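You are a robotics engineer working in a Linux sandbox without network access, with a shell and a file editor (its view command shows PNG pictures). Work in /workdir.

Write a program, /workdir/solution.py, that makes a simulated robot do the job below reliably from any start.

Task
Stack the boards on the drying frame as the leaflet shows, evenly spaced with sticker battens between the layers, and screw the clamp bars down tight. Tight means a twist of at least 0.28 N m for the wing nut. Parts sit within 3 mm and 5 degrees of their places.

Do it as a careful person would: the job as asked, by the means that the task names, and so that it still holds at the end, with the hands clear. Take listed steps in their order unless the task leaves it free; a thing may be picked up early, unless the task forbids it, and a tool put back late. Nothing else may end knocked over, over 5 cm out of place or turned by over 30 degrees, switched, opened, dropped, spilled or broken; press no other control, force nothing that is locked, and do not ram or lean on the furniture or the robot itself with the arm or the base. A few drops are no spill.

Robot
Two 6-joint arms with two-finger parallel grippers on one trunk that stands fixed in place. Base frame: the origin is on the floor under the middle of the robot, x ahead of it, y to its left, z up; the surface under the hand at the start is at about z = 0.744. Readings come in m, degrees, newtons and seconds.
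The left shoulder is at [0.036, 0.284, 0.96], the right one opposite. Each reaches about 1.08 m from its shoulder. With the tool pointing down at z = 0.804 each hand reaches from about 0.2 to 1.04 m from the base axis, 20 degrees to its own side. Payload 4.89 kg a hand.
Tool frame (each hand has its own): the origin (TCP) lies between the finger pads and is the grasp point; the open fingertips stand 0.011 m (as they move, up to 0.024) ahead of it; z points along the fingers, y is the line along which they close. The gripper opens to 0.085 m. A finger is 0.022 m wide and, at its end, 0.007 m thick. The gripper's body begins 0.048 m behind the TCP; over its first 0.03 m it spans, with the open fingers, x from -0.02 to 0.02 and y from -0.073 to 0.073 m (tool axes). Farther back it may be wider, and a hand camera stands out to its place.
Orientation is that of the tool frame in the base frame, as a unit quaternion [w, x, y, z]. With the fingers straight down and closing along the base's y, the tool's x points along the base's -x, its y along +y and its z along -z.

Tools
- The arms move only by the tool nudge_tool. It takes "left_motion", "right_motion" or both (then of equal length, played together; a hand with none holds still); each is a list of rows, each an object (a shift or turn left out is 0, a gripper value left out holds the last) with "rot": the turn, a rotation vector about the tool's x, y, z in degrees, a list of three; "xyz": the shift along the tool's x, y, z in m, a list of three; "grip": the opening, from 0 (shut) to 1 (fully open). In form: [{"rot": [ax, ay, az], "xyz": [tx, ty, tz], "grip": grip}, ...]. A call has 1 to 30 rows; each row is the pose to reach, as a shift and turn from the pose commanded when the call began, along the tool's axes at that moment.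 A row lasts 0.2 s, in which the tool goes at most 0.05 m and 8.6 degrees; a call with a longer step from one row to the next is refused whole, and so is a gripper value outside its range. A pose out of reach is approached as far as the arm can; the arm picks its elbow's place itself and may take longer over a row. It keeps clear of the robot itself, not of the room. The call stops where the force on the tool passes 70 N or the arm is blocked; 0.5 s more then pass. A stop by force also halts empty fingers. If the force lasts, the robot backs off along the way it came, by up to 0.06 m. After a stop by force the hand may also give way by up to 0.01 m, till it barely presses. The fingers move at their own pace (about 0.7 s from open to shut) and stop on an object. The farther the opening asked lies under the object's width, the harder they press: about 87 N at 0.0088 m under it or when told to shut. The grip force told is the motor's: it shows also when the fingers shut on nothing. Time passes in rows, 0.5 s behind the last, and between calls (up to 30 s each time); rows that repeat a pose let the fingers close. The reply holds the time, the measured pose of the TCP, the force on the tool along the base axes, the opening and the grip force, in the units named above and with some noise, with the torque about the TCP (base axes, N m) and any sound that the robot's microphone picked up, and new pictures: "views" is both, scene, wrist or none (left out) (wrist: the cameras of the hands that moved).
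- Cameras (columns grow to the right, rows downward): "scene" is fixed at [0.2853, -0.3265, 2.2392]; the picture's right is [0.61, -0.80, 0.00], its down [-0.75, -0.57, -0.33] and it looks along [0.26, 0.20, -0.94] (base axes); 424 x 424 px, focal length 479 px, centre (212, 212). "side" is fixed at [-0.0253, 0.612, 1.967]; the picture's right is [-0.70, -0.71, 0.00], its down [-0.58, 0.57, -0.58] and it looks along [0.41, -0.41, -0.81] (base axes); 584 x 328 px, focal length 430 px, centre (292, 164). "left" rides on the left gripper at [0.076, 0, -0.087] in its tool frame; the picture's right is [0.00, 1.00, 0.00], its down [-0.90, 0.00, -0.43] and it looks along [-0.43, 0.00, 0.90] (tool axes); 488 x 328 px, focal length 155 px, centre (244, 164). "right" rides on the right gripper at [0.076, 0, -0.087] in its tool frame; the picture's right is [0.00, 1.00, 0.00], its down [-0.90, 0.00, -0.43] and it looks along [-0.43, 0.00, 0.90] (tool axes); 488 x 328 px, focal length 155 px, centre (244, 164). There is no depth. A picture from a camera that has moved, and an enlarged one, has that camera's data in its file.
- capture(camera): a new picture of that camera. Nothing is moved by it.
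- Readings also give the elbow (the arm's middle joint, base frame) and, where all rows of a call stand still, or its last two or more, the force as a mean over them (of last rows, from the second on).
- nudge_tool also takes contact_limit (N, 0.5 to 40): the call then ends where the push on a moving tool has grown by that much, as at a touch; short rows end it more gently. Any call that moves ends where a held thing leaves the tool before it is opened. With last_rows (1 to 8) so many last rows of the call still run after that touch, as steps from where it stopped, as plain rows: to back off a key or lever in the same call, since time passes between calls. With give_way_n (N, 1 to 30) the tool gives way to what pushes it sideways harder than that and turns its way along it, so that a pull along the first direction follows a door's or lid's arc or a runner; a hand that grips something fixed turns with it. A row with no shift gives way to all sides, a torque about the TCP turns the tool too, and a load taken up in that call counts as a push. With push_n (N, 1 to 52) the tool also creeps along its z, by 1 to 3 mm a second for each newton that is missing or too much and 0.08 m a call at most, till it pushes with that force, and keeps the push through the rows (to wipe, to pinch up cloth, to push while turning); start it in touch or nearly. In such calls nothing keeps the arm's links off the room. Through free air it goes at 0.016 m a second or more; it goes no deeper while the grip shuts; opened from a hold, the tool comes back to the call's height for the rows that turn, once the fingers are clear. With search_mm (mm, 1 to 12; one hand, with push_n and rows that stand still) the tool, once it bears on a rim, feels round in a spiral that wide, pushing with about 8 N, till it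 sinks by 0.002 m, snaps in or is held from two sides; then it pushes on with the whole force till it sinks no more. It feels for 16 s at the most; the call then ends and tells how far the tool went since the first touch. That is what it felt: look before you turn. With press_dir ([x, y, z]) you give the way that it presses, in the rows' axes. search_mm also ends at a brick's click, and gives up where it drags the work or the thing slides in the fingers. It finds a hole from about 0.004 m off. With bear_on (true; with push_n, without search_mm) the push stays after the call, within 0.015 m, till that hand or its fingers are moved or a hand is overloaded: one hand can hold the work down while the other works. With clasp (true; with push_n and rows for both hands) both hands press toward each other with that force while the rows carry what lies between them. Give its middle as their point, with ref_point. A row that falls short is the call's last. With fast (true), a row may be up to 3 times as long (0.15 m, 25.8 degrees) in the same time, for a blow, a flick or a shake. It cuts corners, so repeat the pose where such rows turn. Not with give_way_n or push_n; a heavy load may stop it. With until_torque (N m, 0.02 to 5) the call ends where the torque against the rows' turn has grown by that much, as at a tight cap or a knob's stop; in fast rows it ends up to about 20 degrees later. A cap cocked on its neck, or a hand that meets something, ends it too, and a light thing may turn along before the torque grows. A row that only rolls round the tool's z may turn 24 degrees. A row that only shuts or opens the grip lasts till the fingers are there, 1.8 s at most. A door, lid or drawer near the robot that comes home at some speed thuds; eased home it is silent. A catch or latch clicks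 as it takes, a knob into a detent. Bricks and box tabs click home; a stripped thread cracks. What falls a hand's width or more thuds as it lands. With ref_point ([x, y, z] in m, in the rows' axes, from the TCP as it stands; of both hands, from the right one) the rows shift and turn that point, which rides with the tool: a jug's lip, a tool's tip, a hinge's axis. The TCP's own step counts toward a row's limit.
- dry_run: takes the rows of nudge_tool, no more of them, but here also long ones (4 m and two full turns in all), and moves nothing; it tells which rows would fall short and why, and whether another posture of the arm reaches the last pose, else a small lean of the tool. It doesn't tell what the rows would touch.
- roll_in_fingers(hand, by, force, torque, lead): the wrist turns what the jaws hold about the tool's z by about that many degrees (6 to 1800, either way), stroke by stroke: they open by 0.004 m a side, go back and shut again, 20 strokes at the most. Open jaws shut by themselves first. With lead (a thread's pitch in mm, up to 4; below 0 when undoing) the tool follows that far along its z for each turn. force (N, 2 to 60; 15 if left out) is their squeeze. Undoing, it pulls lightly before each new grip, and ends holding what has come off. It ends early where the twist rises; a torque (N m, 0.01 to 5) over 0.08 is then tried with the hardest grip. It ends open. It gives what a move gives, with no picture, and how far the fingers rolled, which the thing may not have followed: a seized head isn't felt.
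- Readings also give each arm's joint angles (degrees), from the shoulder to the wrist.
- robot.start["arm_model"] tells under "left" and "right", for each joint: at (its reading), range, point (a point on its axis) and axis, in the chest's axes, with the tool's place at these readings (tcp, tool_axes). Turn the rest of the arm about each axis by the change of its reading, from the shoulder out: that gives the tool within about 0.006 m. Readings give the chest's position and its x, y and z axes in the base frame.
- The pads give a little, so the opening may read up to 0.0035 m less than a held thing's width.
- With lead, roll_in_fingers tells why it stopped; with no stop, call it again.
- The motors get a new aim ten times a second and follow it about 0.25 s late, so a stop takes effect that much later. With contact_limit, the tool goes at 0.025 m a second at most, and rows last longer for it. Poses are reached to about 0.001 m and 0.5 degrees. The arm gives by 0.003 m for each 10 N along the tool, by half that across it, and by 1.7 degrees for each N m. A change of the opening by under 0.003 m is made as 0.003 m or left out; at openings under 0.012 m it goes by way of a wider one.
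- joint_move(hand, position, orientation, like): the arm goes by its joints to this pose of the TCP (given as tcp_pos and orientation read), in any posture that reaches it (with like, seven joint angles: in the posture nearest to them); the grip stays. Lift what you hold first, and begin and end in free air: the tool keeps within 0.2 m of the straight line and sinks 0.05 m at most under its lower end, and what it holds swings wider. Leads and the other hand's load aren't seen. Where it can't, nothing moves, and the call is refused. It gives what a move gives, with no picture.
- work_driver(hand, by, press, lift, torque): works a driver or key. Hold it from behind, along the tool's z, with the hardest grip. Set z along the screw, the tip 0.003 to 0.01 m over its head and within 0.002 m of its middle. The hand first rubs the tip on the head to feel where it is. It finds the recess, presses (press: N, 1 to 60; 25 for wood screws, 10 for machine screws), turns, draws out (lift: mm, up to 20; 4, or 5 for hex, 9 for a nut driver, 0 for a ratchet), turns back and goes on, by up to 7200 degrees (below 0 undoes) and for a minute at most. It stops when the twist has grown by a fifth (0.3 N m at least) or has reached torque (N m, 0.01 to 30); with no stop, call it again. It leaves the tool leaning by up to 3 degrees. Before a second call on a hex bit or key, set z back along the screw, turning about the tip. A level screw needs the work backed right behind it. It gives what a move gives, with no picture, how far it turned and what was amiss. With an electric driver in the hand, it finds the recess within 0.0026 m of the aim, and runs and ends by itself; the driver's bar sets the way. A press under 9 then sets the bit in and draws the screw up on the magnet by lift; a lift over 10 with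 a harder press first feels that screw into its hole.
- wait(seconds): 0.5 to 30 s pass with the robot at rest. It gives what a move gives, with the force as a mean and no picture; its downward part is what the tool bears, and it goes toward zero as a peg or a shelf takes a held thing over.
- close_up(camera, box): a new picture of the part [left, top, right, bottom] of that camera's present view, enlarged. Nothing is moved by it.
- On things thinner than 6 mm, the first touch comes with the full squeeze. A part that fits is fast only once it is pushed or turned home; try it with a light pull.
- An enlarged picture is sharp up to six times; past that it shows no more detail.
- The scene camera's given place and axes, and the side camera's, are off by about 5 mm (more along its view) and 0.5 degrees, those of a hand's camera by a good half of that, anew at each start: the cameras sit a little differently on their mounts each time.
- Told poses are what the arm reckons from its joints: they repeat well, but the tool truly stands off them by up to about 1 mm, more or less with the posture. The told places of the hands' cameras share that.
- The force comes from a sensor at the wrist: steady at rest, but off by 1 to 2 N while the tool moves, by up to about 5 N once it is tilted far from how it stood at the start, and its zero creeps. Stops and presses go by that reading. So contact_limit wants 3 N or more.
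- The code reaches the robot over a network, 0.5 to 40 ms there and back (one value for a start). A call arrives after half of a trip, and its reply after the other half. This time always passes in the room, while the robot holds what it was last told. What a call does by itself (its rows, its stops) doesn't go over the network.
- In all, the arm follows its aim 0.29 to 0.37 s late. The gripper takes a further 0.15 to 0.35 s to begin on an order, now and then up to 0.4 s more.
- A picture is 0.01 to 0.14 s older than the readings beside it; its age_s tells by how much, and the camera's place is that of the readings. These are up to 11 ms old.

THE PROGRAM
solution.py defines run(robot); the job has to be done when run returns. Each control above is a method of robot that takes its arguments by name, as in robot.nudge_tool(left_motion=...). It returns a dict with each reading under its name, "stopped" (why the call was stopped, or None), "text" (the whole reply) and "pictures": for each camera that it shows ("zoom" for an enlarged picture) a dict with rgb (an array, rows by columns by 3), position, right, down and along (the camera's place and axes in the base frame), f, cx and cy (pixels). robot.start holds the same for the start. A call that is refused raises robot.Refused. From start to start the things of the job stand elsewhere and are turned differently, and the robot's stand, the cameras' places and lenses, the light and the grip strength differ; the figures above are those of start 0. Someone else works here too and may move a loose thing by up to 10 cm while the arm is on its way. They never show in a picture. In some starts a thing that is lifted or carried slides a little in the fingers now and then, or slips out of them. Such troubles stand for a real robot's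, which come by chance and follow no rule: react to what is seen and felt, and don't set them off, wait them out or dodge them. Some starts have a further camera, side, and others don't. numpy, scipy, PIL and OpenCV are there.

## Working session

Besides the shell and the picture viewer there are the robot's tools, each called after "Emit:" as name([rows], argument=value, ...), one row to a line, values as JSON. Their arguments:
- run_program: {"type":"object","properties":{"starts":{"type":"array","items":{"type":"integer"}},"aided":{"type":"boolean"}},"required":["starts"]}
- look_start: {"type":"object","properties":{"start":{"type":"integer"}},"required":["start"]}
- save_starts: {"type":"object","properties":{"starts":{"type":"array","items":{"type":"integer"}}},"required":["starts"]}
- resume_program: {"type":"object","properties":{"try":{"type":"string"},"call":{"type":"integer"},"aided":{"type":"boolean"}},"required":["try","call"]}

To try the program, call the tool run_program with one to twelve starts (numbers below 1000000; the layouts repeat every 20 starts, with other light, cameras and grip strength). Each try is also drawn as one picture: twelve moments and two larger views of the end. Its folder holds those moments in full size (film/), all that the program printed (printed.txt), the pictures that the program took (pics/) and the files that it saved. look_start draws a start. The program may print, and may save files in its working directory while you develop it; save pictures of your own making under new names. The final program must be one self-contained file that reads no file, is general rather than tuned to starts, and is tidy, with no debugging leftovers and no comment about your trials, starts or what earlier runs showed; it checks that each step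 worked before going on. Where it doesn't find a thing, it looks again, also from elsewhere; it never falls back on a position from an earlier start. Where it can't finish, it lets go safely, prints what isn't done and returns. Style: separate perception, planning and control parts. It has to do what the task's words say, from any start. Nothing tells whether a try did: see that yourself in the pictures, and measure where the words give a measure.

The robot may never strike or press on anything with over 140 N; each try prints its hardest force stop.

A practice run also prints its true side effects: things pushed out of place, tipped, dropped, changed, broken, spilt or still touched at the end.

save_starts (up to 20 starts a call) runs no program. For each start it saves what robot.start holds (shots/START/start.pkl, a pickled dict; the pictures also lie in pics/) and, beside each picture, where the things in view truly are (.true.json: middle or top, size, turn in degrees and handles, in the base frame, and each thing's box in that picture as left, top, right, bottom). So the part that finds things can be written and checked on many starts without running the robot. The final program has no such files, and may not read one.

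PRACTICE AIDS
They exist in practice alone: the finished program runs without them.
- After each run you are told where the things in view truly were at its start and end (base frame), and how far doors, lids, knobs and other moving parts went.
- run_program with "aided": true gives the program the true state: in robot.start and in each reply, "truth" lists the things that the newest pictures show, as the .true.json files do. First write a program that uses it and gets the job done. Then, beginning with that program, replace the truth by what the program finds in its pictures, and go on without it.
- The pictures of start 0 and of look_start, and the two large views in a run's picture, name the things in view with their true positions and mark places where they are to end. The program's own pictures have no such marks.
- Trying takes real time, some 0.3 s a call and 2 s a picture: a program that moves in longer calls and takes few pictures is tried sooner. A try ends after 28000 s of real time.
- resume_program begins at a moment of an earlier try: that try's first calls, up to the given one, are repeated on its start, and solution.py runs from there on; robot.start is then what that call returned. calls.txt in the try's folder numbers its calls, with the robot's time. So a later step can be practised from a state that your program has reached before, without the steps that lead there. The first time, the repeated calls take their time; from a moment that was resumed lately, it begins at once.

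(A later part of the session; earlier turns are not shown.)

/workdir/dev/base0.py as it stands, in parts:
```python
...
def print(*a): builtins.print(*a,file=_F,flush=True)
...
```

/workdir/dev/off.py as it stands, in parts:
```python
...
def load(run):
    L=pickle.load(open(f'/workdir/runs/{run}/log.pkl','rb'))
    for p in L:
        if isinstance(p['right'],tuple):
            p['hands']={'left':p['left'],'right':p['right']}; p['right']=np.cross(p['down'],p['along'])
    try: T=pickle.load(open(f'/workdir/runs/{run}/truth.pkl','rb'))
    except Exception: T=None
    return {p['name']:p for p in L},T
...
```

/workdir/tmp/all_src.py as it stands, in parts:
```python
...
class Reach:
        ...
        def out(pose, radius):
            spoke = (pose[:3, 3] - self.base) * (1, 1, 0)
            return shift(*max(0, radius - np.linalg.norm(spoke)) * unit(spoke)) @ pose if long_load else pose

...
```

```bash
cd /workdir && cat dev/tl.py; python3 dev/tl.py 042_start400 874 926 | cut -c1-200
```

```text
# tl.py run from to : compact view of the tightening calls with both hands' readings
import sys,pickle,numpy as np
from scipy.spatial.transform import Rotation
S,R=pickle.load(open(f'/workdir/runs/{sys.argv[1]}/rec.pkl','rb')); np.set_printoptions(precision=1,suppress=True,linewidth=200); P0={}
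for i in range(int(sys.argv[2]),int(sys.argv[3])+1,int(sys.argv[4]) if len(sys.argv)>4 else 1):
    n,k,r=R[i-1]
    if n!='nudge_tool': continue
    h='left' if 'left_motion' in k else 'right'; rows=k[h+'_motion']; o=f"{i} {r['clock']:.0f} {h[0]} {len(rows):2d}x{rows[-1].get('rot',[0,0,0])[2]:6.1f}{'S' if r['stopped'] else ' '}"
    for a in ('left','right'):
        w,x,y,z=r[a+'_orientation']; M=Rotation.from_quat([x,y,z,w]).as_matrix(); p=np.array(r[a+'_tcp_pos']); P0.setdefault(a,p)
        o+=f" | {-np.degrees(np.arctan2(M[1,0],M[0,0])):.1f} {(p-P0[a])*1e3} F{np.round(r[a+'_contact_force']).astype(int)} T{r[a+'_wrist_torque'][2]:.2f}"
    print(o.replace('  ',' '))
874 1660 r 23x-139.3 | 75.8 [0. 0. 0.] F[0 0 0] T-0.02 | 40.9 [0. 0. 0.] F[0 0 0] T0.03
875 1662 r 8x -0.0 | 75.8 [0. 0. 0.] F[0 0 0] T-0.01 | 40.9 [ -0.7 -0.6 -24.1] F[0 0 0] T0.03
876 1664 r 1x  0.0 | 75.8 [0. 0. 0.] F[0 0 0] T-0.01 | 40.9 [ -0.7 -0.6 -24. ] F[0 0 0] T0.02
877 1670 l 22x 88.0S | 130.8 [ 0.  0.5 -0.1] F[0 1 0] T-0.15 | 41.0 [ -0.6 -0.7 -24. ] F[ 0 -1 0] T-0.01
878 1671 l 5x 10.0 | 140.0 [ 0.  0.5 -0.1] F[ 0 -1 0] T0.21 | 41.0 [ -0.6 -0.7 -24. ] F[1 0 0] T-0.01
879 1673 l 5x  9.9 | 149.6 [ 0.  0.6 -0.2] F[ 0 0 -1] T0.21 | 41.0 [ -0.6 -0.7 -24. ] F[ 1 -1 0] T0.00
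880 1674 l 5x  9.9 | 159.5 [ 0.  0.6 -0.2] F[ 1 -1 0] T0.31 | 41.0 [ -0.6 -0.7 -24. ] F[1 0 0] T0.00
881 1677 l 5x  8.4 | 167.9 [ 0.1 0.7 -0.2] F[0 1 0] T0.29 | 41.0 [ -0.7 -0.7 -24. ] F[ 0 -1 0] T-0.01
882 1678 l 5x  8.7 | 176.2 [ 0.2 1. -0.3] F[2 2 0] T0.45 | 41.0 [ -0.8 -0.7 -24. ] F[ 0 -1 0] T-0.01
883 1680 l 4x  6.4 | -177.5 [ 0.  1. -0.3] F[4 1 0] T0.53 | 41.0 [ -0.9 -0.6 -24. ] F[-1 -1 0] T0.00
884 1681 l 3x  5.2 | -172.4 [ 0.3 1. -0.3] F[ 4 1 -1] T0.61 | 41.0 [ -0.8 -0.8 -24. ] F[-1 -1 0] T0.00
885 1682 l 3x  4.0 | -168.2 [-0.1 1. -0.3] F[ 3 1 -1] T0.64 | 40.9 [ -1.  -0.7 -24. ] F[-1 -1 0] T0.03
886 1684 l 2x  3.6 | -164.8 [ 0.1 0.9 -0.3] F[ 2 0 -1] T0.63 | 41.0 [ -0.9 -0.8 -24. ] F[-1 -2 0] T0.00
887 1685 l 2x  3.7 | -161.2 [-0.1 1. -0.3] F[4 1 0] T0.68 | 40.9 [ -1.1 -0.7 -24. ] F[-1 -1 0] T0.05
888 1686 l 2x  3.0 | -158.1 [ 0.2 1.1 -0.3] F[1 0 0] T0.65 | 41.0 [ -0.9 -0.9 -24. ] F[-1 -1 0] T0.00
889 1687 l 2x  3.5 | -154.9 [ 0.1 1.1 -0.3] F[2 2 0] T0.68 | 41.0 [ -1.  -0.8 -24. ] F[-1 -2 0] T0.00
890 1688 l 2x  3.0 | -151.8 [-0.3 1. -0.3] F[ 4 1 -1] T0.69 | 40.9 [ -1.1 -0.7 -24. ] F[-2 -1 0] T0.08
891 1690 l 2x  2.9 | -149.1 [ 0.4 1.4 -0.1] F[3 1 0] T0.81 | 41.0 [ -1.  -0.9 -24. ] F[-1 -2 0] T0.03
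892 1690 l 1x  2.0 | -147.4 [ 0.2 0.9 -0.1] F[3 3 0] T0.84 | 40.9 [ -0.9 -1. -24. ] F[-2 -2 0] T0.06
893 1698 r 22x 88.0 | -146.5 [ 0.3 0.9 -0.1] F[1 1 1] T0.29 | 128.8 [ -1.  -1.1 -24.3] F[0 0 0] T0.14
894 1701 r 22x 88.0S | -146.6 [-0.1 1.1 -0.1] F[-1 1 2] T0.13 | 167.4 [ -0.7 -1.3 -24.4] F[0 0 0] T-0.13
895 1703 r 5x 10.0 | -146.8 [ 0.  1.2 -0.1] F[2 0 0] T0.13 | 176.6 [ -0.6 -1.7 -24.4] F[ 0 -1 0] T0.15
896 1705 r 5x 10.0 | -146.8 [-0.1 1.4 -0.1] F[0 1 0] T0.26 | -173.3 [ -0.8 -1.9 -24.4] F[ 0 -2 1] T0.16
897 1706 r 5x 10.0 | -146.9 [-0.1 1.5 -0.1] F[1 2 0] T0.36 | -163.6 [ -0.4 -1.7 -24.4] F[-1 -4 0] T0.21
898 1708 r 5x  9.9 | -146.8 [-0.3 1.4 -0.3] F[0 3 1] T0.23 | -153.4 [ -0.6 -2. -24.5] F[ 2 -3 0] T0.28
899 1710 r 5x  8.8 | -146.9 [-0.2 1.5 -0.3] F[-1 3 1] T0.32 | -144.7 [ -0.4 -1.9 -24.5] F[ 2 -3 0] T0.27
900 1711 r 5x  9.0 | -146.8 [-0.3 1.5 -0.3] F[0 3 1] T0.22 | -135.8 [ -0.9 -2. -24.5] F[ 2 -3 0] T0.22
901 1713 r 5x  9.7 | -146.9 [-0.2 1.5 -0.3] F[-2 3 2] T0.23 | -126.1 [ -0.9 -1.9 -24.6] F[ 2 -3 -1] T0.31
902 1715 r 5x  8.4 | -146.8 [-0.2 1.5 -0.3] F[-1 3 1] T0.25 | -117.7 [ -1.  -1.9 -24.6] F[ 2 -3 -1] T0.34
903 1716 r 4x  8.0 | -146.8 [ 0.  1.4 -0.3] F[0 2 2] T0.24 | -110.0 [ -0.9 -1.9 -24.6] F[-1 -1 0] T0.34
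904 1718 r 4x  7.4 | -146.8 [ 0.1 1.3 -0.3] F[1 1 1] T0.22 | -102.3 [ -0.9 -1.9 -24.7] F[-1 0 0] T0.30
905 1721 r 9x-180.0 | -146.8 [-0.1 1.2 -0.3] F[1 0 0] T0.22 | 78.2 [ -0.1 -1.2 -24.7] F[ 0 0 -1] T0.02
906 1723 r 1x  0.0 | -146.9 [ 0.1 1.1 -0.3] F[1 0 1] T0.25 | 78.0 [ -0.7 -1. -24.7] F[0 0 0] T0.23
907 1724 r 5x  8.5 | -146.8 [ 0.2 1.2 -0.3] F[2 1 0] T0.22 | 86.0 [ -0.8 -0.9 -24.7] F[-4 -1 1] T0.42
908 1726 r 4x  6.8S | -146.8 [ 0.5 1.6 -0.3] F[1 1 0] T0.08 | 89.7 [ -1.5 -1.4 -24.6] F[-2 0 1] T0.53
909 1728 r 3x  5.2S | -146.8 [ 0.9 2.4 -0.3] F[2 0 0] T0.07 | 91.3 [ -1.6 -2. -24.6] F[-1 0 0] T0.58
910 1729 r 3x  4.5S | -146.6 [ 1.6 3.1 -0.3] F[1 1 0] T0.04 | 91.9 [ -2.5 -2.8 -24.7] F[ 0 -1 0] T0.60
911 1730 r 3x  4.2S | -146.6 [ 2.4 4. -0.2] F[1 0 0] T-0.02 | 92.3 [ -3.  -3.3 -24.6] F[ 0 -1 0] T0.61
912 1731 r 3x  4.0S | -146.6 [ 2.6 4.8 -0.3] F[1 0 0] T-0.02 | 92.8 [ -3.6 -3.9 -24.8] F[0 0 0] T0.60
913 1733 r 3x  4.2S | -146.6 [ 3.4 5.5 -0.3] F[0 0 1] T-0.03 | 93.1 [ -4.3 -4.5 -24.7] F[ 0 -1 -1] T0.61
914 1734 r 3x  4.0S | -146.6 [ 3.8 6.2 -0.3] F[1 0 0] T0.00 | 93.5 [ -5.  -5.4 -24.6] F[0 0 0] T0.52
915 1735 r 3x  5.3S | -146.6 [ 4.6 6.9 -0.3] F[1 0 0] T-0.01 | 94.5 [ -5.9 -5.9 -24.7] F[ 0 -1 0] T0.57
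916 1736 r 3x  4.6S | -146.6 [ 5.  7.6 -0.2] F[1 0 0] T-0.04 | 94.9 [ -6.4 -6.5 -24.7] F[0 0 0] T0.58
917 1738 r 3x  4.5S | -146.6 [ 5.6 8.6 -0.4] F[1 0 0] T-0.03 | 95.6 [ -7.3 -7.1 -24.8] F[ 0 -1 0] T0.62
918 1739 r 2x  3.9S | -146.6 [ 6.4 9.4 -0.3] F[1 0 0] T-0.02 | 96.0 [ -7.8 -7.7 -24.9] F[ 0 -1 0] T0.61
919 1740 r 3x  4.0 | -146.6 [ 7.1 10.1 -0.3] F[3 2 0] T-0.03 | 98.3 [ -8.6 -8.7 -24.7] F[-2 -4 0] T1.40
920 1742 r 1x  2.0 | -146.8 [ 7.4 11.2 -0.4] F[4 5 0] T0.06 | 99.7 [ -8.8 -8.6 -24.8] F[-2 -7 0] T1.71
921 1744 l 1x  0.0 | -146.8 [ 8. 11.7 -1. ] F[ 2 2 -1] T-0.02 | 101.2 [ -8.4 -7.8 -25. ] F[ 0 -3 -1] T0.90
922 1746 l 4x  0.0 | -146.8 [ 5.6 9.3 27.5] F[ 0 0 -1] T-0.04 | 102.5 [ -8.  -7.9 -24.9] F[0 0 0] T0.20
923 1747 r 1x  0.0 | -146.8 [ 5.6 9.3 27.5] F[ 0 0 -1] T-0.04 | 103.0 [ -8.  -7.9 -24.9] F[0 0 0] T0.02
924 1749 r 4x  0.0 | -146.8 [ 5.6 9.2 27.5] F[ 0 0 -1] T-0.03 | 103.0 [-7.9 -7.8 3.1] F[ 0 0 -1] T0.01
925 1756 l 30x -34.6 | 178.9 [-249.5 743.  228.2] F[1 0 0] T-0.03 | 103.0 [-7.8 -7.7 2.9] F[ 1 0 -1] T0.03
926 1757 l 2x -0.0 | 178.9 [-249.5 743.  228.2] F[0 0 0] T-0.03 | 103.0 [-7.8 -7.8 3. ] F[ 0 0 -1] T0.01
```

```bash
cd /workdir && grep -n "def locate_frame" -A32 src/h_scout.py; for s in 400 409 416; do echo == $s; awk '/SLOT 15/{p=1} p' runs/042_start$s/out.txt | grep -i "frame\|SLOT" | grep -v SETBACK | cut -c1-130 | head -22; done
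```

```text
94:    def locate_frame(self, arm):
95-        """Measures the frame's place anew from where the hand is; returns the view."""
96-        bench = self.bench
97-        view = arm.camera.view_of(bench.frame.corners, 0.02)
98-        view.screens += [arm.held] if arm.load else []
99-        view.screens += [body for body in bench.strays if body.kind is not NUT]
100-        for guess in self.frame_guesses(view):
101-            whole = refit(view, Body(stack_shape(tuple(bench.filled)), guess), freedom_of(0.003, 0, 1))
102-            parts = [body.carried_by(whole.body.pose) for body in bench.filled.values()]
103-            fit = fit_edges([view], Body(FRAME, whole.body.pose), freedom_of(0.0007, 0, 0.2), parts, search=False)
104-            log("  frame", round(whole.support, 2), round(fit.support, 2), delta(bench.frame.pose, fit.body.pose))
105-            if whole.support + fit.support > (0.95 if flat_distance(fit.body.pose, guess) < 0.005 else 1.15):
106-                bench.frame = fit.body
107-                return view
108-        raise Setback("the frame is not where it was")
109-
110-    def frame_guesses(self, view):
111-        last = self.bench.frame
112-        yield last.pose
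113-        fit = find_frame([view], area_round(last.position, 0.35), self.bench.table)
114-        if fit:
115-            yield fit.body.pose @ turn(z=180 * (fit.body.pose[:3, 0] @ last.pose[:3, 0] < 0))
116-
117-    def sight_rod(self, arm, slot):
118-        """Corrects the frame's place by the tip of the rod under the hand; tells whether the tip was seen."""
119-        bench = self.bench
120-        tip = Body(ROD_TIP, bench.frame.pose @ shift(*slot.position[:2], ROD_TOP))
121-        fit = fit_edges([arm.camera.view_of(tip.corners, 0.02)], tip, freedom_of(0.0012))
122-        log("  rod", round(fit.support, 2), delta(tip.pose, fit.body.pose))
123-        if fit.support > 0.68:
124-            bench.frame = bench.frame.carried_by(shift(*fit.body.position - tip.position))
125-        return fit.support > 0.68
126-
== 400
[448 792s] SLOT 15 wing nut
[471 838s] SLOT 15 wing nut
[539 978s] SLOT 16 wing nut
[562 1018s] SLOT 16 wing nut
[626 1154s] SLOT 17 wing nut
[651 1211s] SLOT 17 wing nut
[714 1343s] SLOT 18 wing nut
[737 1392s] SLOT 18 wing nut
[774 1457s] SLOT 18 wing nut
[797 1496s] SLOT 18 wing nut
[863 1627s]   frame 0.82 0.84 [0.1 0.7 0. ]mm [ 0.    0.   -0.59]deg
[929 1761s]   frame 0.31 0.28 [ 16.3 -18.2   0. ]mm [ 0.    0.   -9.42]deg
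[931 1764s]   frame 0.33 0.29 [ 21.4 -19.3   0. ]mm [ 0.    0.   -9.44]deg
[933 1767s]   frame 0.33 0.3 [ 21.5 -19.    0. ]mm [ 0.   0.  -9.4]deg
[935 1770s]   frame 0.33 0.34 [ 21.5 -19.2   0. ]mm [ 0.   0.  -9.5]deg
[937 1773s]   frame 0.33 0.32 [ 21.6 -19.1   0. ]mm [ 0.    0.   -9.54]deg
[939 1777s]   frame 0.32 0.29 [ 14.8 -18.1   0. ]mm [ 0.    0.   -9.63]deg
[941 1780s]   frame 0.32 0.27 [ 21.2 -19.4   0. ]mm [ 0.    0.   -9.38]deg
[943 1783s]   frame 0.31 0.25 [ 18.4 -19.4   0. ]mm [ 0.    0.   -9.34]deg
[945 1786s]   frame 0.31 0.34 [ 16.1 -24.    0. ]mm [  0.     0.   -11.88]deg
[947 1789s]   frame 0.32 0.3 [ 14.3 -18.1   0. ]mm [ 0.    0.   -9.59]deg
[949 1792s]   frame 0.33 0.27 [ 14.4 -23.1   0. ]mm [  0.     0.   -11.12]deg
== 409
[451 798s] SLOT 15 wing nut
[473 840s] SLOT 15 wing nut
[537 974s] SLOT 16 wing nut
[569 1034s] SLOT 16 wing nut
[631 1161s] SLOT 17 wing nut
[657 1217s] SLOT 17 wing nut
[721 1351s] SLOT 18 wing nut
[749 1412s] SLOT 18 wing nut
[819 1554s]   frame 0.8 0.82 [-1.2  0.8  0. ]mm [0.   0.   0.09]deg
[883 1682s]   frame 0.79 0.9 [ 1.8 -1.1  0. ]mm [ 0.    0.   -1.01]deg
[942 1785s]   frame 0.84 0.92 [-0.1  0.7  0. ]mm [ 0.    0.   -0.33]deg
[969 1842s]   frame 0.8 0.88 [ 0.5 -0.3  0. ]mm [ 0.   0.  -0.1]deg
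[999 1903s]   frame 0.84 0.85 [-0.5  0.7  0. ]mm [ 0.    0.   -0.19]deg
[1001 1905s]   frame 0.81 0.9 [ 0.3 -0.4  0. ]mm [0.   0.   0.04]deg
== 416
[483 855s] SLOT 15 wing nut
[505 897s] SLOT 15 wing nut
[568 1027s] SLOT 16 wing nut
[591 1071s] SLOT 16 wing nut
[656 1207s] SLOT 17 wing nut
[679 1248s] SLOT 17 wing nut
[742 1377s] SLOT 18 wing nut
[769 1436s] SLOT 18 wing nut
[839 1578s]   frame 0.85 0.87 [-0.6  0.   0. ]mm [0.  0.  0.1]deg
[898 1692s]   frame 0.77 0.87 [ 0.1 -0.2  0. ]mm [0.   0.   0.03]deg
[935 1772s]   frame 0.8 0.89 [ 0.3 -0.7  0. ]mm [ 0.   0.  -0.1]deg
[967 1837s]   frame 0.78 0.86 [-0.   0.8  0. ]mm [0.   0.   0.03]deg
[1000 1898s]   frame 0.82 0.86 [-0.6 -0.1  0. ]mm [ 0.    0.   -0.12]deg
[1003 1903s]   frame 0.8 0.91 [ 0.8 -0.9  0. ]mm [0.   0.   0.04]deg
```

```bash
cd /workdir && python3 tmp/q4.py 042_start409 042_start416; cat > tmp/q6.py <<'EOF'
import sys,re
for n in sys.argv[1:]:
    o=''
    for l in open(f'/workdir/runs/{n}/out.txt'):
        w=l.split()
        if 'TIGHTEN' in l: o+=f'\n{w[3]}{w[4][0]}: '; last=None; a=0
        elif o and '  stroke' in l:
            roll=float(w[4]); T=float(re.findall(r'\[([-\d\. e]+)\]',l)[1].split()[2])
            a+=0 if last is None else (roll-last+20)%180-20; last=roll
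            o+=f"{a:.0f}:{T*100:.0f}{'S' if stopped else ''} "
        stopped='~' in l
    print(n,o)
EOF
python3 tmp/q6.py 042_start409 042_start416
```

```text
2111 2141 416 15 r r [2210, 2212] [2116, 2120]
2139 2141 409 18 l r [2328, 2326] [2264, 2276]
2140 2139 409 15 r l [2270, 2274] [2179, 2184]
2141 2141 416 18 l r [2330, 2331] [2310, 2309]
042_start409 
18l: 0:6 75:-8S 84:15 94:18 104:23 114:24 123:26 130:30 132:31 135:69S 135:68S 135:69S 135:68S 136:69S 136:67S 136:66S 136:73S 137:129 138:165 
15r: 0:-4S 9:17 19:24 29:23 38:31 46:30 55:34 63:44 69:43 76:48 82:56 86:56 91:53 96:61 100:63 104:67 107:69 110:72 112:74 114:75 116:82 118:81 
16r: 0:-1S 9:49 15:44 21:54 26:55 31:59 35:55 40:65 44:73 46:76 48:74 50:78 52:84 
17l: 0:0S 9:21 19:21 29:25 38:27 47:31 55:35 63:39 70:43 77:41 84:49 89:49 95:54 100:55 105:54 110:60 114:73 116:72 119:66 122:71 125:64 128:71 131:77 133:79 
18l: 0:-1S 8:78 9:106 
15r: 0:-2S 8:68 10:110 12:115 
16r: 0:1S 8:77 10:89 
17l: 0:0S 8:55 13:86 15:73 17:82 19:81 
042_start416 
18l: 0:11 51:-8S 60:20 70:15 80:14 90:17 100:22 109:39 117:27 126:10 135:61 139:88 140:134 
15r: 0:-30S 9:15 19:19 28:42 35:47 41:39 48:52 54:55 58:57 63:63 67:61 71:64 74:59 79:70 82:50 87:67 90:63 94:62 98:84 100:65 103:69 106:85 108:80 
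16r: 0:-39S 9:22 19:11 28:55 32:94 34:97 
17l: 0:9 88:14 94:-9S 104:24 113:11 122:61 126:88 127:130 
18l: 0:-37S 9:19 19:18 28:58 32:122 33:163 
15r: 0:-39S 9:23 19:13 28:61 32:78 33:89 
16r: 0:-37S 9:23 19:13 28:56 32:77 34:123 
17l: 0:-11S 9:28 18:9 27:59 32:84 33:111 
```

```bash
cd /workdir && cat > tmp/q7.py <<'EOF'
import pickle,sys
S,R=pickle.load(open('/workdir/runs/041_start414/rec.pkl','rb'))
names=set()
for i,(n,k,q) in enumerate(R):
    T=q.get('truth') if isinstance(q,dict) else None
    if T:
        TT=T['things'] if isinstance(T,dict) else T
        for t in TT: names.add(t['name'])
        last=T
print(names, last.keys() if isinstance(last,dict) else '')
TT=last['things'] if isinstance(last,dict) else last
for t in TT:
    if t['name'] in('clamp bar','wing nut','drying frame'): print(t)
print(R[278][2]['text'][-600:])
EOF
python3 tmp/q7.py | cut -c1-900
```

```text
{'dark board', 'sticker batten', 'clamp bar', 'drying frame', 'pale board', 'orange board'} 
{'name': 'drying frame', 'centre': [0.622, 0.028, 0.826], 'size': [0.3, 0.25, 0.16], 'yaw': -86.0, 'tilt': 0, 'foot_top_z': [0.746, 0.905]}
{'name': 'clamp bar', 'centre': [0.63, -0.083, 0.884], 'size': [0.25, 0.032, 0.022], 'yaw': -176.0, 'tilt': 0, 'foot_top_z': [0.873, 0.895]}
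{'name': 'clamp bar', 'centre': [0.615, 0.136, 0.884], 'size': [0.25, 0.032, 0.022], 'yaw': 4.0, 'tilt': 0, 'foot_top_z': [0.873, 0.895]}
eft_gripper_force: 35.6
left_joint angles: [11.9, 34.0, 0.0, 78.1, 112.4, 89.9, -79.7]
left_elbow: [0.2909, 0.3639, 1.312]
right_tcp_pos: [0.5248, -0.0893, 0.9233]
right_orientation: [-0.004, 0.003, 1.0, 0.0]
right_contact_force: [-5.5, 2.5, 0.5]
right_wrist_torque: [0.17, -0.19, 0.64]
right_finger_gap: 0.018
right_gripper_force: 33.4
right_joint angles: [21.8, 16.4, 0.0, 104.5, 120.5, 89.8, 22.1]
right_elbow: [0.169, -0.369, 1.3679]
left joints allow a turn about the tool's z of: [90.0, -250.0]
chest position: [0.0, -0.0, 0.9601]
chest axes: [[1.0, 0.0, 0.0], [0.0, 1.0, 0.0], [0.0, 0.0, 1.0]]
```

```bash
cd /workdir && dev/L 042_start416 600 656 150 | grep -v "load\|tilt" | tail -24; dev/L 042_start416 905 917 150 | tail -9
```

```text
[609 1108s] rod 0.93 [0.4 0.2 0. ]mm [0. 0. 0.]deg
[612 1113s] ~ stopped in row 9 (right hand): touch
[613 1114s] ~ stopped in row 4 (right hand): touch
[613 1114s] on rod [-0.6 0.1 1.2] [-0.5 0.1 3.4]mm [-0. 0.11 0. ]deg
[615 1121s] started [-0.5 -2.8 6. ] [-0.01 -0.11 0.05] [ 0.5325 -0.098 0.9252]
[616 1123s] pulled [ 1.7 -1.6 -5.4] [ 0.02 -0.22 0.04] [ 0.5325 -0.098 0.9252]
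[622 1131s] stroke 90 90.3 [-0.5 0.5 0.4] [ 0.04 -0.14 0.01] 0.0216 [ 0.5317 -0.098 0.9211]
[625 1138s] stroke 184 90.4 [-0.4 -0.1 0.3] [-0.02 -0.06 0.01] 0.0209 [ 0.5316 -0.0977 0.9207]
[628 1145s] stroke 184 90.2 [-0.9 -0.5 0.2] [-0.01 -0.12 0.03] 0.0209 [ 0.5315 -0.0976 0.9204]
[631 1152s] stroke 184 90.1 [-0.9 0.7 0.6] [ 0.04 -0.09 0.05] 0.0209 [ 0.5318 -0.0978 0.9194]
[634 1159s] stroke 184 90.3 [-0.7 -0.4 0.7] [-0.04 -0.09 0.03] 0.0209 [ 0.5316 -0.0977 0.9191]
[637 1167s] stroke 184 90.2 [-0.7 -0.1 0.3] [ 0.04 -0.06 0.05] 0.0209 [ 0.5317 -0.0979 0.9187]
[640 1174s] stroke 184 90.0 [-1.3 0.6 0.8] [ 0. -0.13 0.03] 0.0209 [ 0.5315 -0.0978 0.9176]
[643 1181s] stroke 184 90.2 [-0.6 0. 1. ] [ 0.03 -0.1 0.04] 0.0209 [ 0.5317 -0.098 0.9173]
[646 1188s] stroke 184 90.1 [-0.6 0.1 0.7] [ 0.09 -0.13 0.06] 0.0211 [ 0.5316 -0.0978 0.9164]
[649 1195s] stroke 184 90.4 [-0.5 0.3 0.3] [ 0.04 -0.13 0.04] 0.0211 [ 0.532 -0.0982 0.9156]
[652 1202s] ~ stopped in row 7 (right hand): the torque grew by the amount asked; the commanded pose is now the measured one
[652 1202s] stroke 184 23.3 [-0.8 -0.4 0.4] [ 0.06 -0.11 0.03] 0.0211 [ 0.5329 -0.0984 0.9156]
[653 1203s] ~ stopped in row 3 (right hand): the torque grew by the amount asked; the commanded pose is now the measured one
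[653 1203s] stroke 67 39.8 [-1.4 0.1 0.6] [-0.02 -0.19 0.04] 0.0211 [ 0.5329 -0.0985 0.9158]
[654 1204s] ~ stopped in row 3 (right hand): the torque grew by the amount asked; the commanded pose is now the measured one
[654 1204s] stroke 50 61.3 [-1. -0.1 0.1] [ 0.02 -0.12 0.04] 0.0211 [ 0.5329 -0.0986 0.9157]
[656 1207s] SLOT 17 wing nut
[911 1722s] TIGHTEN 16 right 2 -0.0010000000000000009
[912 1723s] ~ stopped in row 2 (right hand): the torque grew by the amount asked; the commanded pose is now the measured one
[912 1723s] stroke 58 32.4 [-1. 0. 0.5] [ 0.02 -0.11 -0.39] 0.0181 [ 0.5333 -0.0987 0.9161]
[913 1725s] stroke 10 41.0 [-0.8 -0.8 1.2] [ 0.07 -0.04 0.22] 0.0176 [ 0.5333 -0.0987 0.9161]
[914 1726s] stroke 10 51.0 [-0.3 0.1 0.3] [-0.11 -0.06 0.11] 0.0168 [ 0.5333 -0.0988 0.9161]
[915 1728s] stroke 10 60.1 [-1.9 -0.5 1.6] [-0.05 -0.08 0.55] 0.0172 [ 0.5332 -0.0989 0.9161]
[916 1729s] stroke 5 64.6 [0.9 0.7 0.5] [0.05 0.05 0.94] 0.0176 [ 0.5329 -0.0986 0.9161]
[917 1730s] stroke 2 66.0 [1.2 0.1 0.7] [ 0.1 -0.02 0.97] 0.0176 [ 0.5329 -0.0986 0.916 ]
[917 1730s] TIGHTEN 17 left 2 -0.0010000000000000009
```

```bash
cd /workdir && for r in 030 031 032 034 035 036 037 038; do echo "-- $r $(grep -h '^TIGHTENING' runs/${r}_*/solution.py | head -1 | cut -c1-70)"; for d in runs/${r}_*; do python3 tmp/q3.py $(basename $d) 2>/dev/null | sed -E 's/ [0-9]\.[0-9] / /g; s/ d[0-9.]+ y *[0-9]+//g'; done; done; grep " X 15" runs/042_start416/out.txt | cut -c500-
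```

```text
-- 030 TIGHTENING = (SEATED_TWIST, TIGHT_TWIST, TIGHT_TWIST)  # all nuts get 
102 
105 | s 2410 | s 2026 | s 2517 | s 2194 
-- 031 TIGHTENING = (SEATED_TWIST, TIGHT_TWIST, TIGHT_TWIST)  # all nuts get 
202 | s 2483 | H 2059 | H 2479 | H 2112 
214 | s 2398 | s 2049 | s 2414 | s 2099 
216 | s 2350 | s 1876 | s 2539 | s 2154 
219 | s 2379 | s 2053 | H 2433 | s 2111 
-- 032 TIGHTENING = (SEATED_TWIST, TIGHT_TWIST, TIGHT_TWIST)  # all nuts get 
202 | s 2385 | s 2145 | s 2507 | s 2196 
210 | H 2255 | s 2290 | H 2193 | H 2310 
215 | s 2317 | s 2112 | s 2194 | s 2330 
219 | s 2236 | s 2136 | s 2110 | s 2276 
-- 034 TIGHTENING = (SEATED_TWIST, TIGHT_TWIST, TIGHT_TWIST)  # all nuts get 
301 | s 2228 | s 2012 | s 2193 | s 2369 
303 | H 2375 | s 2193 | s 2139 | H 2296 
306 | H 2339 | s 1995 | s 2349 | s 2193 
311 | s 2193 | s 2058 | s 2193 | s 2366 
312 | s 2365 | s 2054 | s 2172 | s 2408 
313 | s 2349 | s 2121 | H 2193 | s 2275 
317 | s 2432 | s 2055 | s 2193 | H 2299 
318 | s 2194 | s 2016 | s 2194 | s 2423 
-- 035 TIGHTENING = (SEATED_TWIST, TIGHT_TWIST, TIGHT_TWIST)  # all nuts get 
321 | s 2334 | s 1997 | s 2194 | s 2430 
322 | H 2396 | s 2192 | H 2192 | H 2416 
324 | s 2409 | s 2030 | s 2153 | s 2267 
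326 | H 2415 | s 2087 | H 2192 | H 2280 
329 | H 2266 | s 2162 | s 2191 | H 2271 
331 | s 2413 | s 1898 | s 2194 | s 2389 
332 | H 2303 | s 2124 | s 2193 | H 2410 
-- 036 TIGHTENING = (SEATED_TWIST, TIGHT_TWIST, TIGHT_TWIST)  # all nuts get 
107 
311 
321 
338 
-- 037 TIGHTENING = (SEATED_TWIST, TIGHT_TWIST, TIGHT_TWIST)  # all nuts get 
107 
324 
326 
338 
-- 038 TIGHTENING = (SEATED_TWIST, TIGHT_TWIST, TIGHT_TWIST)  # all nuts get 
306 | s 2282 | s 2101 | s 2096 | H 2317 
318 | s 2194 | s 2011 | s 2185 | s 2432 
338 | H 2260 | s 1975 | H 2193 | H 2434 
341 | H 2291 | s 1998 | H 2191 | H 2450 
347 | s 2397 | s 2068 | H 2192 | s 2281 
349 | s 2136 | s 2193 | s 2036 | s 2365 
351 | s 2375 | s 1927 | s 2192 | s 2452 
353 | H 2365 | s 2099 | H 2193 | s 2282 
7.6 102:138/17.6 104:139/17.6 106:142/17.6
```

```bash
cd /workdir && python3 dev/tq.py 040
```

```text
(no output)
```

View /workdir/tmp/a.png

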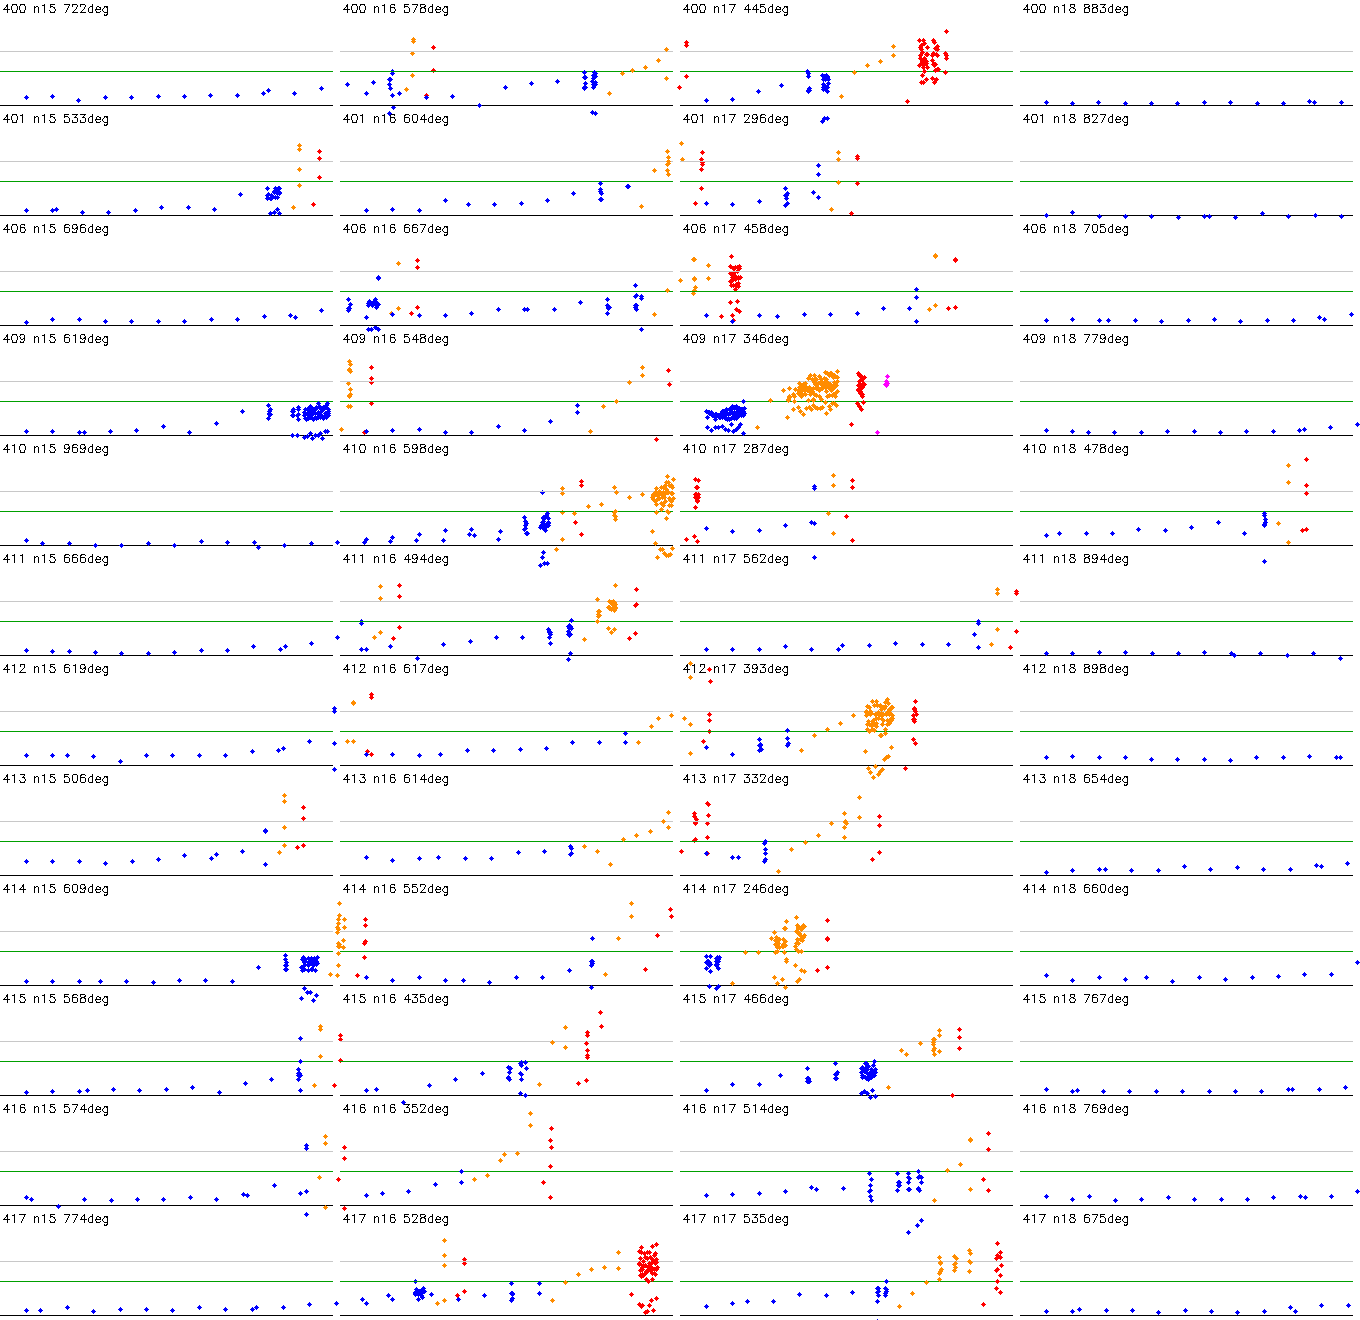

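```bash
cd /workdir && sed -i "s/ T{r\[a+'_wrist_torque'\]\[2\]:.2f}\"/ T{r[a+'_wrist_torque'][2]:.2f} g{r[a+'_finger_gap']*1e3:.1f}\"/" dev/tl.py && python3 dev/tl.py 042_start409 1030 1072 3 | cut -c1-150; echo; python3 dev/tl.py 042_start400 902 924 2| cut -c1-150; echo;  python3 dev/tl.py 042_start416 1030 1080 6 | cut -c1-150
```

```text
1030 1954 l 1x  2.0 | 128.0 [0. 0. 0.] F[4 2 2] T2.71 g22.8 | 174.4 [0. 0. 0.] F[-6 -2 1] T-0.09 g18.0
1033 1956 r 2x  4.0 | 128.7 [0. 0.2 0. ] F[4 3 1] T2.31 g23.5 | 177.9 [ 0.  0. -0.4] F[-4 -3 1] T0.12 g18.0
1036 1960 r 2x  4.0 | 128.9 [ 0.  0.6 -0.4] F[5 2 1] T2.22 g23.5 | -169.7 [ 1.5 -0.3 -0.4] F[-3 -4 0] T-0.09 g17.3
1039 1963 r 2x  4.0 | 129.0 [-0.1 1.1 -0.1] F[4 5 2] T2.32 g23.5 | -158.8 [ 1.3 -1. -0.3] F[-4 -7 0] T0.41 g16.7
1042 1966 r 1x  2.0 | 129.3 [-0.1 1.3 0. ] F[4 6 3] T2.29 g23.5 | -151.8 [ 0.2 -0.8 -0.4] F[-7 -7 0] T0.90 g18.0
1045 1969 r 1x  2.0 | 129.3 [0.2 1.3 0. ] F[7 4 1] T2.11 g23.5 | -145.9 [-0.5 -0.5 -0.3] F[-8 -4 0] T1.10 g19.0
1048 1971 r 1x  2.0 | 129.3 [0.7 1.4 0.1] F[7 5 1] T2.20 g23.5 | -140.2 [-0.9 -0.7 -0.4] F[-10 -7  0] T1.35 g19.0
1051 1974 r 1x  2.0 | 129.3 [0.7 1.5 0.1] F[7 4 1] T2.12 g23.5 | -134.3 [-1.1 -0.9 -0.5] F[-9 -5 -1] T1.41 g19.7
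1054 1977 r 1x  2.0 | 129.3 [0.8 1.5 0.1] F[6 8 3] T2.24 g23.5 | -128.6 [-1.3 -1.1 -0.6] F[-8 -7 0] T1.43 g19.7
1057 1979 r 1x  2.0 | 129.3 [0.9 1.4 0.2] F[7 6 1] T2.13 g23.1 | -122.5 [-1.2 -1.2 -0.6] F[-9 -7 0] T1.49 g19.7
1060 1982 r 1x  2.0 | 129.3 [0.9 1.4 0.2] F[6 7 3] T2.26 g23.1 | -116.9 [-1.3 -1.3 -0.6] F[-11 -7  0] T1.57 g20.1
1063 1985 r 1x  2.0 | 129.3 [1.1 1.5 0.2] F[9 6 1] T2.13 g23.1 | -111.1 [-1.3 -1.3 -0.7] F[-13 -10  1] T1.86 g20.4
1066 1987 r 1x  2.0 | 129.3 [1.3 2. 0.2] F[10 7 1] T2.06 g23.1 | -106.7 [-1.2 -1.6 -0.7] F[-12 -11  1] T2.59 g22.8
1069 1992 l 4x  0.0 | 132.8 [-1. -0.7 27.9] F[1 0 1] T-0.01 g54.1 | -100.3 [ 1.7 0.8 -0.4] F[-3 0 -1] T0.39 g17.3
1072 2002 r 30x -80.7 | 132.8 [-1.1 -0.7 27.8] F[1 0 0] T-0.01 g54.1 | 179.7 [-327.5 -684.1 225.5] F[-1 0 0] T-0.03 g54.4

902 1715 r 5x  8.4 | -146.8 [0. 0. 0.] F[-1 3 1] T0.25 g17.5 | -117.7 [0. 0. 0.] F[ 2 -3 -1] T0.34 g17.5
904 1718 r 4x  7.4 | -146.8 [ 0.3 -0.2 0. ] F[1 1 1] T0.22 g17.5 | -102.3 [ 0.1 0. -0.1] F[-1 0 0] T0.30 g17.5
906 1723 r 1x  0.0 | -146.9 [ 0.3 -0.4 0. ] F[1 0 1] T0.25 g17.5 | 78.0 [ 0.3 0.9 -0.1] F[0 0 0] T0.23 g17.3
908 1726 r 4x  6.8S | -146.8 [0.7 0.1 0. ] F[1 1 0] T0.08 g17.5 | 89.7 [-0.5 0.5 0. ] F[-2 0 1] T0.53 g18.7
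910 1729 r 3x  4.5S | -146.6 [1.8 1.6 0. ] F[1 1 0] T0.04 g17.5 | 91.9 [-1.5 -0.9 -0.1] F[ 0 -1 0] T0.60 g20.0
912 1731 r 3x  4.0S | -146.6 [2.8 3.3 0. ] F[1 0 0] T-0.02 g17.3 | 92.8 [-2.6 -2. -0.2] F[0 0 0] T0.60 g20.0
914 1734 r 3x  4.0S | -146.6 [4. 4.7 0. ] F[1 0 0] T0.00 g17.3 | 93.5 [-4. -3.5 0. ] F[0 0 0] T0.52 g20.0
916 1736 r 3x  4.6S | -146.6 [5.2 6.1 0.1] F[1 0 0] T-0.04 g17.3 | 94.9 [-5.4 -4.6 -0.1] F[0 0 0] T0.58 g20.5
918 1739 r 2x  3.9S | -146.6 [6.6 7.9 0. ] F[1 0 0] T-0.02 g17.3 | 96.0 [-6.8 -5.8 -0.3] F[ 0 -1 0] T0.61 g20.8
920 1742 r 1x  2.0 | -146.8 [ 7.6 9.7 -0.1] F[4 5 0] T0.06 g17.3 | 99.7 [-7.8 -6.7 -0.2] F[-2 -7 0] T1.71 g22.5
922 1746 l 4x  0.0 | -146.8 [ 5.8 7.8 27.8] F[ 0 0 -1] T-0.04 g54.5 | 102.5 [-7. -6. -0.3] F[0 0 0] T0.20 g17.5
924 1749 r 4x  0.0 | -146.8 [ 5.8 7.7 27.8] F[ 0 0 -1] T-0.03 g54.5 | 103.0 [-6.9 -5.9 27.7] F[ 0 0 -1] T0.01 g54.8

1030 1952 l 1x  2.0 | 122.2 [0. 0. 0.] F[ 1 -1 0] T2.75 g18.3 | 114.4 [0. 0. 0.] F[-2 -2 0] T-0.13 g18.1
1036 1958 r 2x  4.0 | 122.6 [ 0.2 0.8 -0.2] F[2 2 0] T2.55 g18.3 | 129.9 [-0.4 0.2 -0.3] F[-5 1 1] T0.26 g17.6
1042 1964 r 1x  2.0 | 122.8 [0.6 0.9 0. ] F[5 3 0] T2.41 g18.3 | 148.9 [ 0. -0.2 -0.3] F[-5 -3 0] T0.96 g16.8
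1048 1969 r 1x  2.0 | 122.8 [1. 1.1 0.1] F[5 2 0] T2.44 g18.3 | 160.5 [ 0. -0.5 -0.5] F[-5 0 0] T1.07 g17.2
1054 1974 r 1x  2.0 | 122.9 [1.2 1. 0.4] F[5 8 0] T2.57 g18.3 | 172.7 [-0.5 -1.4 -0.3] F[-5 -2 2] T0.97 g17.2
1060 1979 r 1x  2.0 | 122.9 [1.3 1.1 0.5] F[6 4 0] T2.49 g18.3 | -175.8 [-0.7 -1.6 -0.4] F[-5 -4 1] T1.10 g17.6
1066 1985 r 1x  2.0 | 122.9 [1.2 1.2 0.7] F[6 8 0] T2.61 g18.3 | -163.8 [-1.2 -1.8 -0.5] F[-10 -7  4] T1.15 g17.6
1072 1990 r 1x  2.0 | 122.9 [1.2 1.4 0.8] F[6 9 0] T2.51 g18.3 | -152.1 [-1.5 -1.9 -0.5] F[-12 -8  4] T1.26 g17.6
1078 1997 l 1x  0.0 | 127.4 [-0.2 -1.  0.3] F[1 0 0] T0.02 g54.7 | -141.1 [-1.7 -2.2 -0.7] F[-8 -7 0] T0.88 g17.6
```

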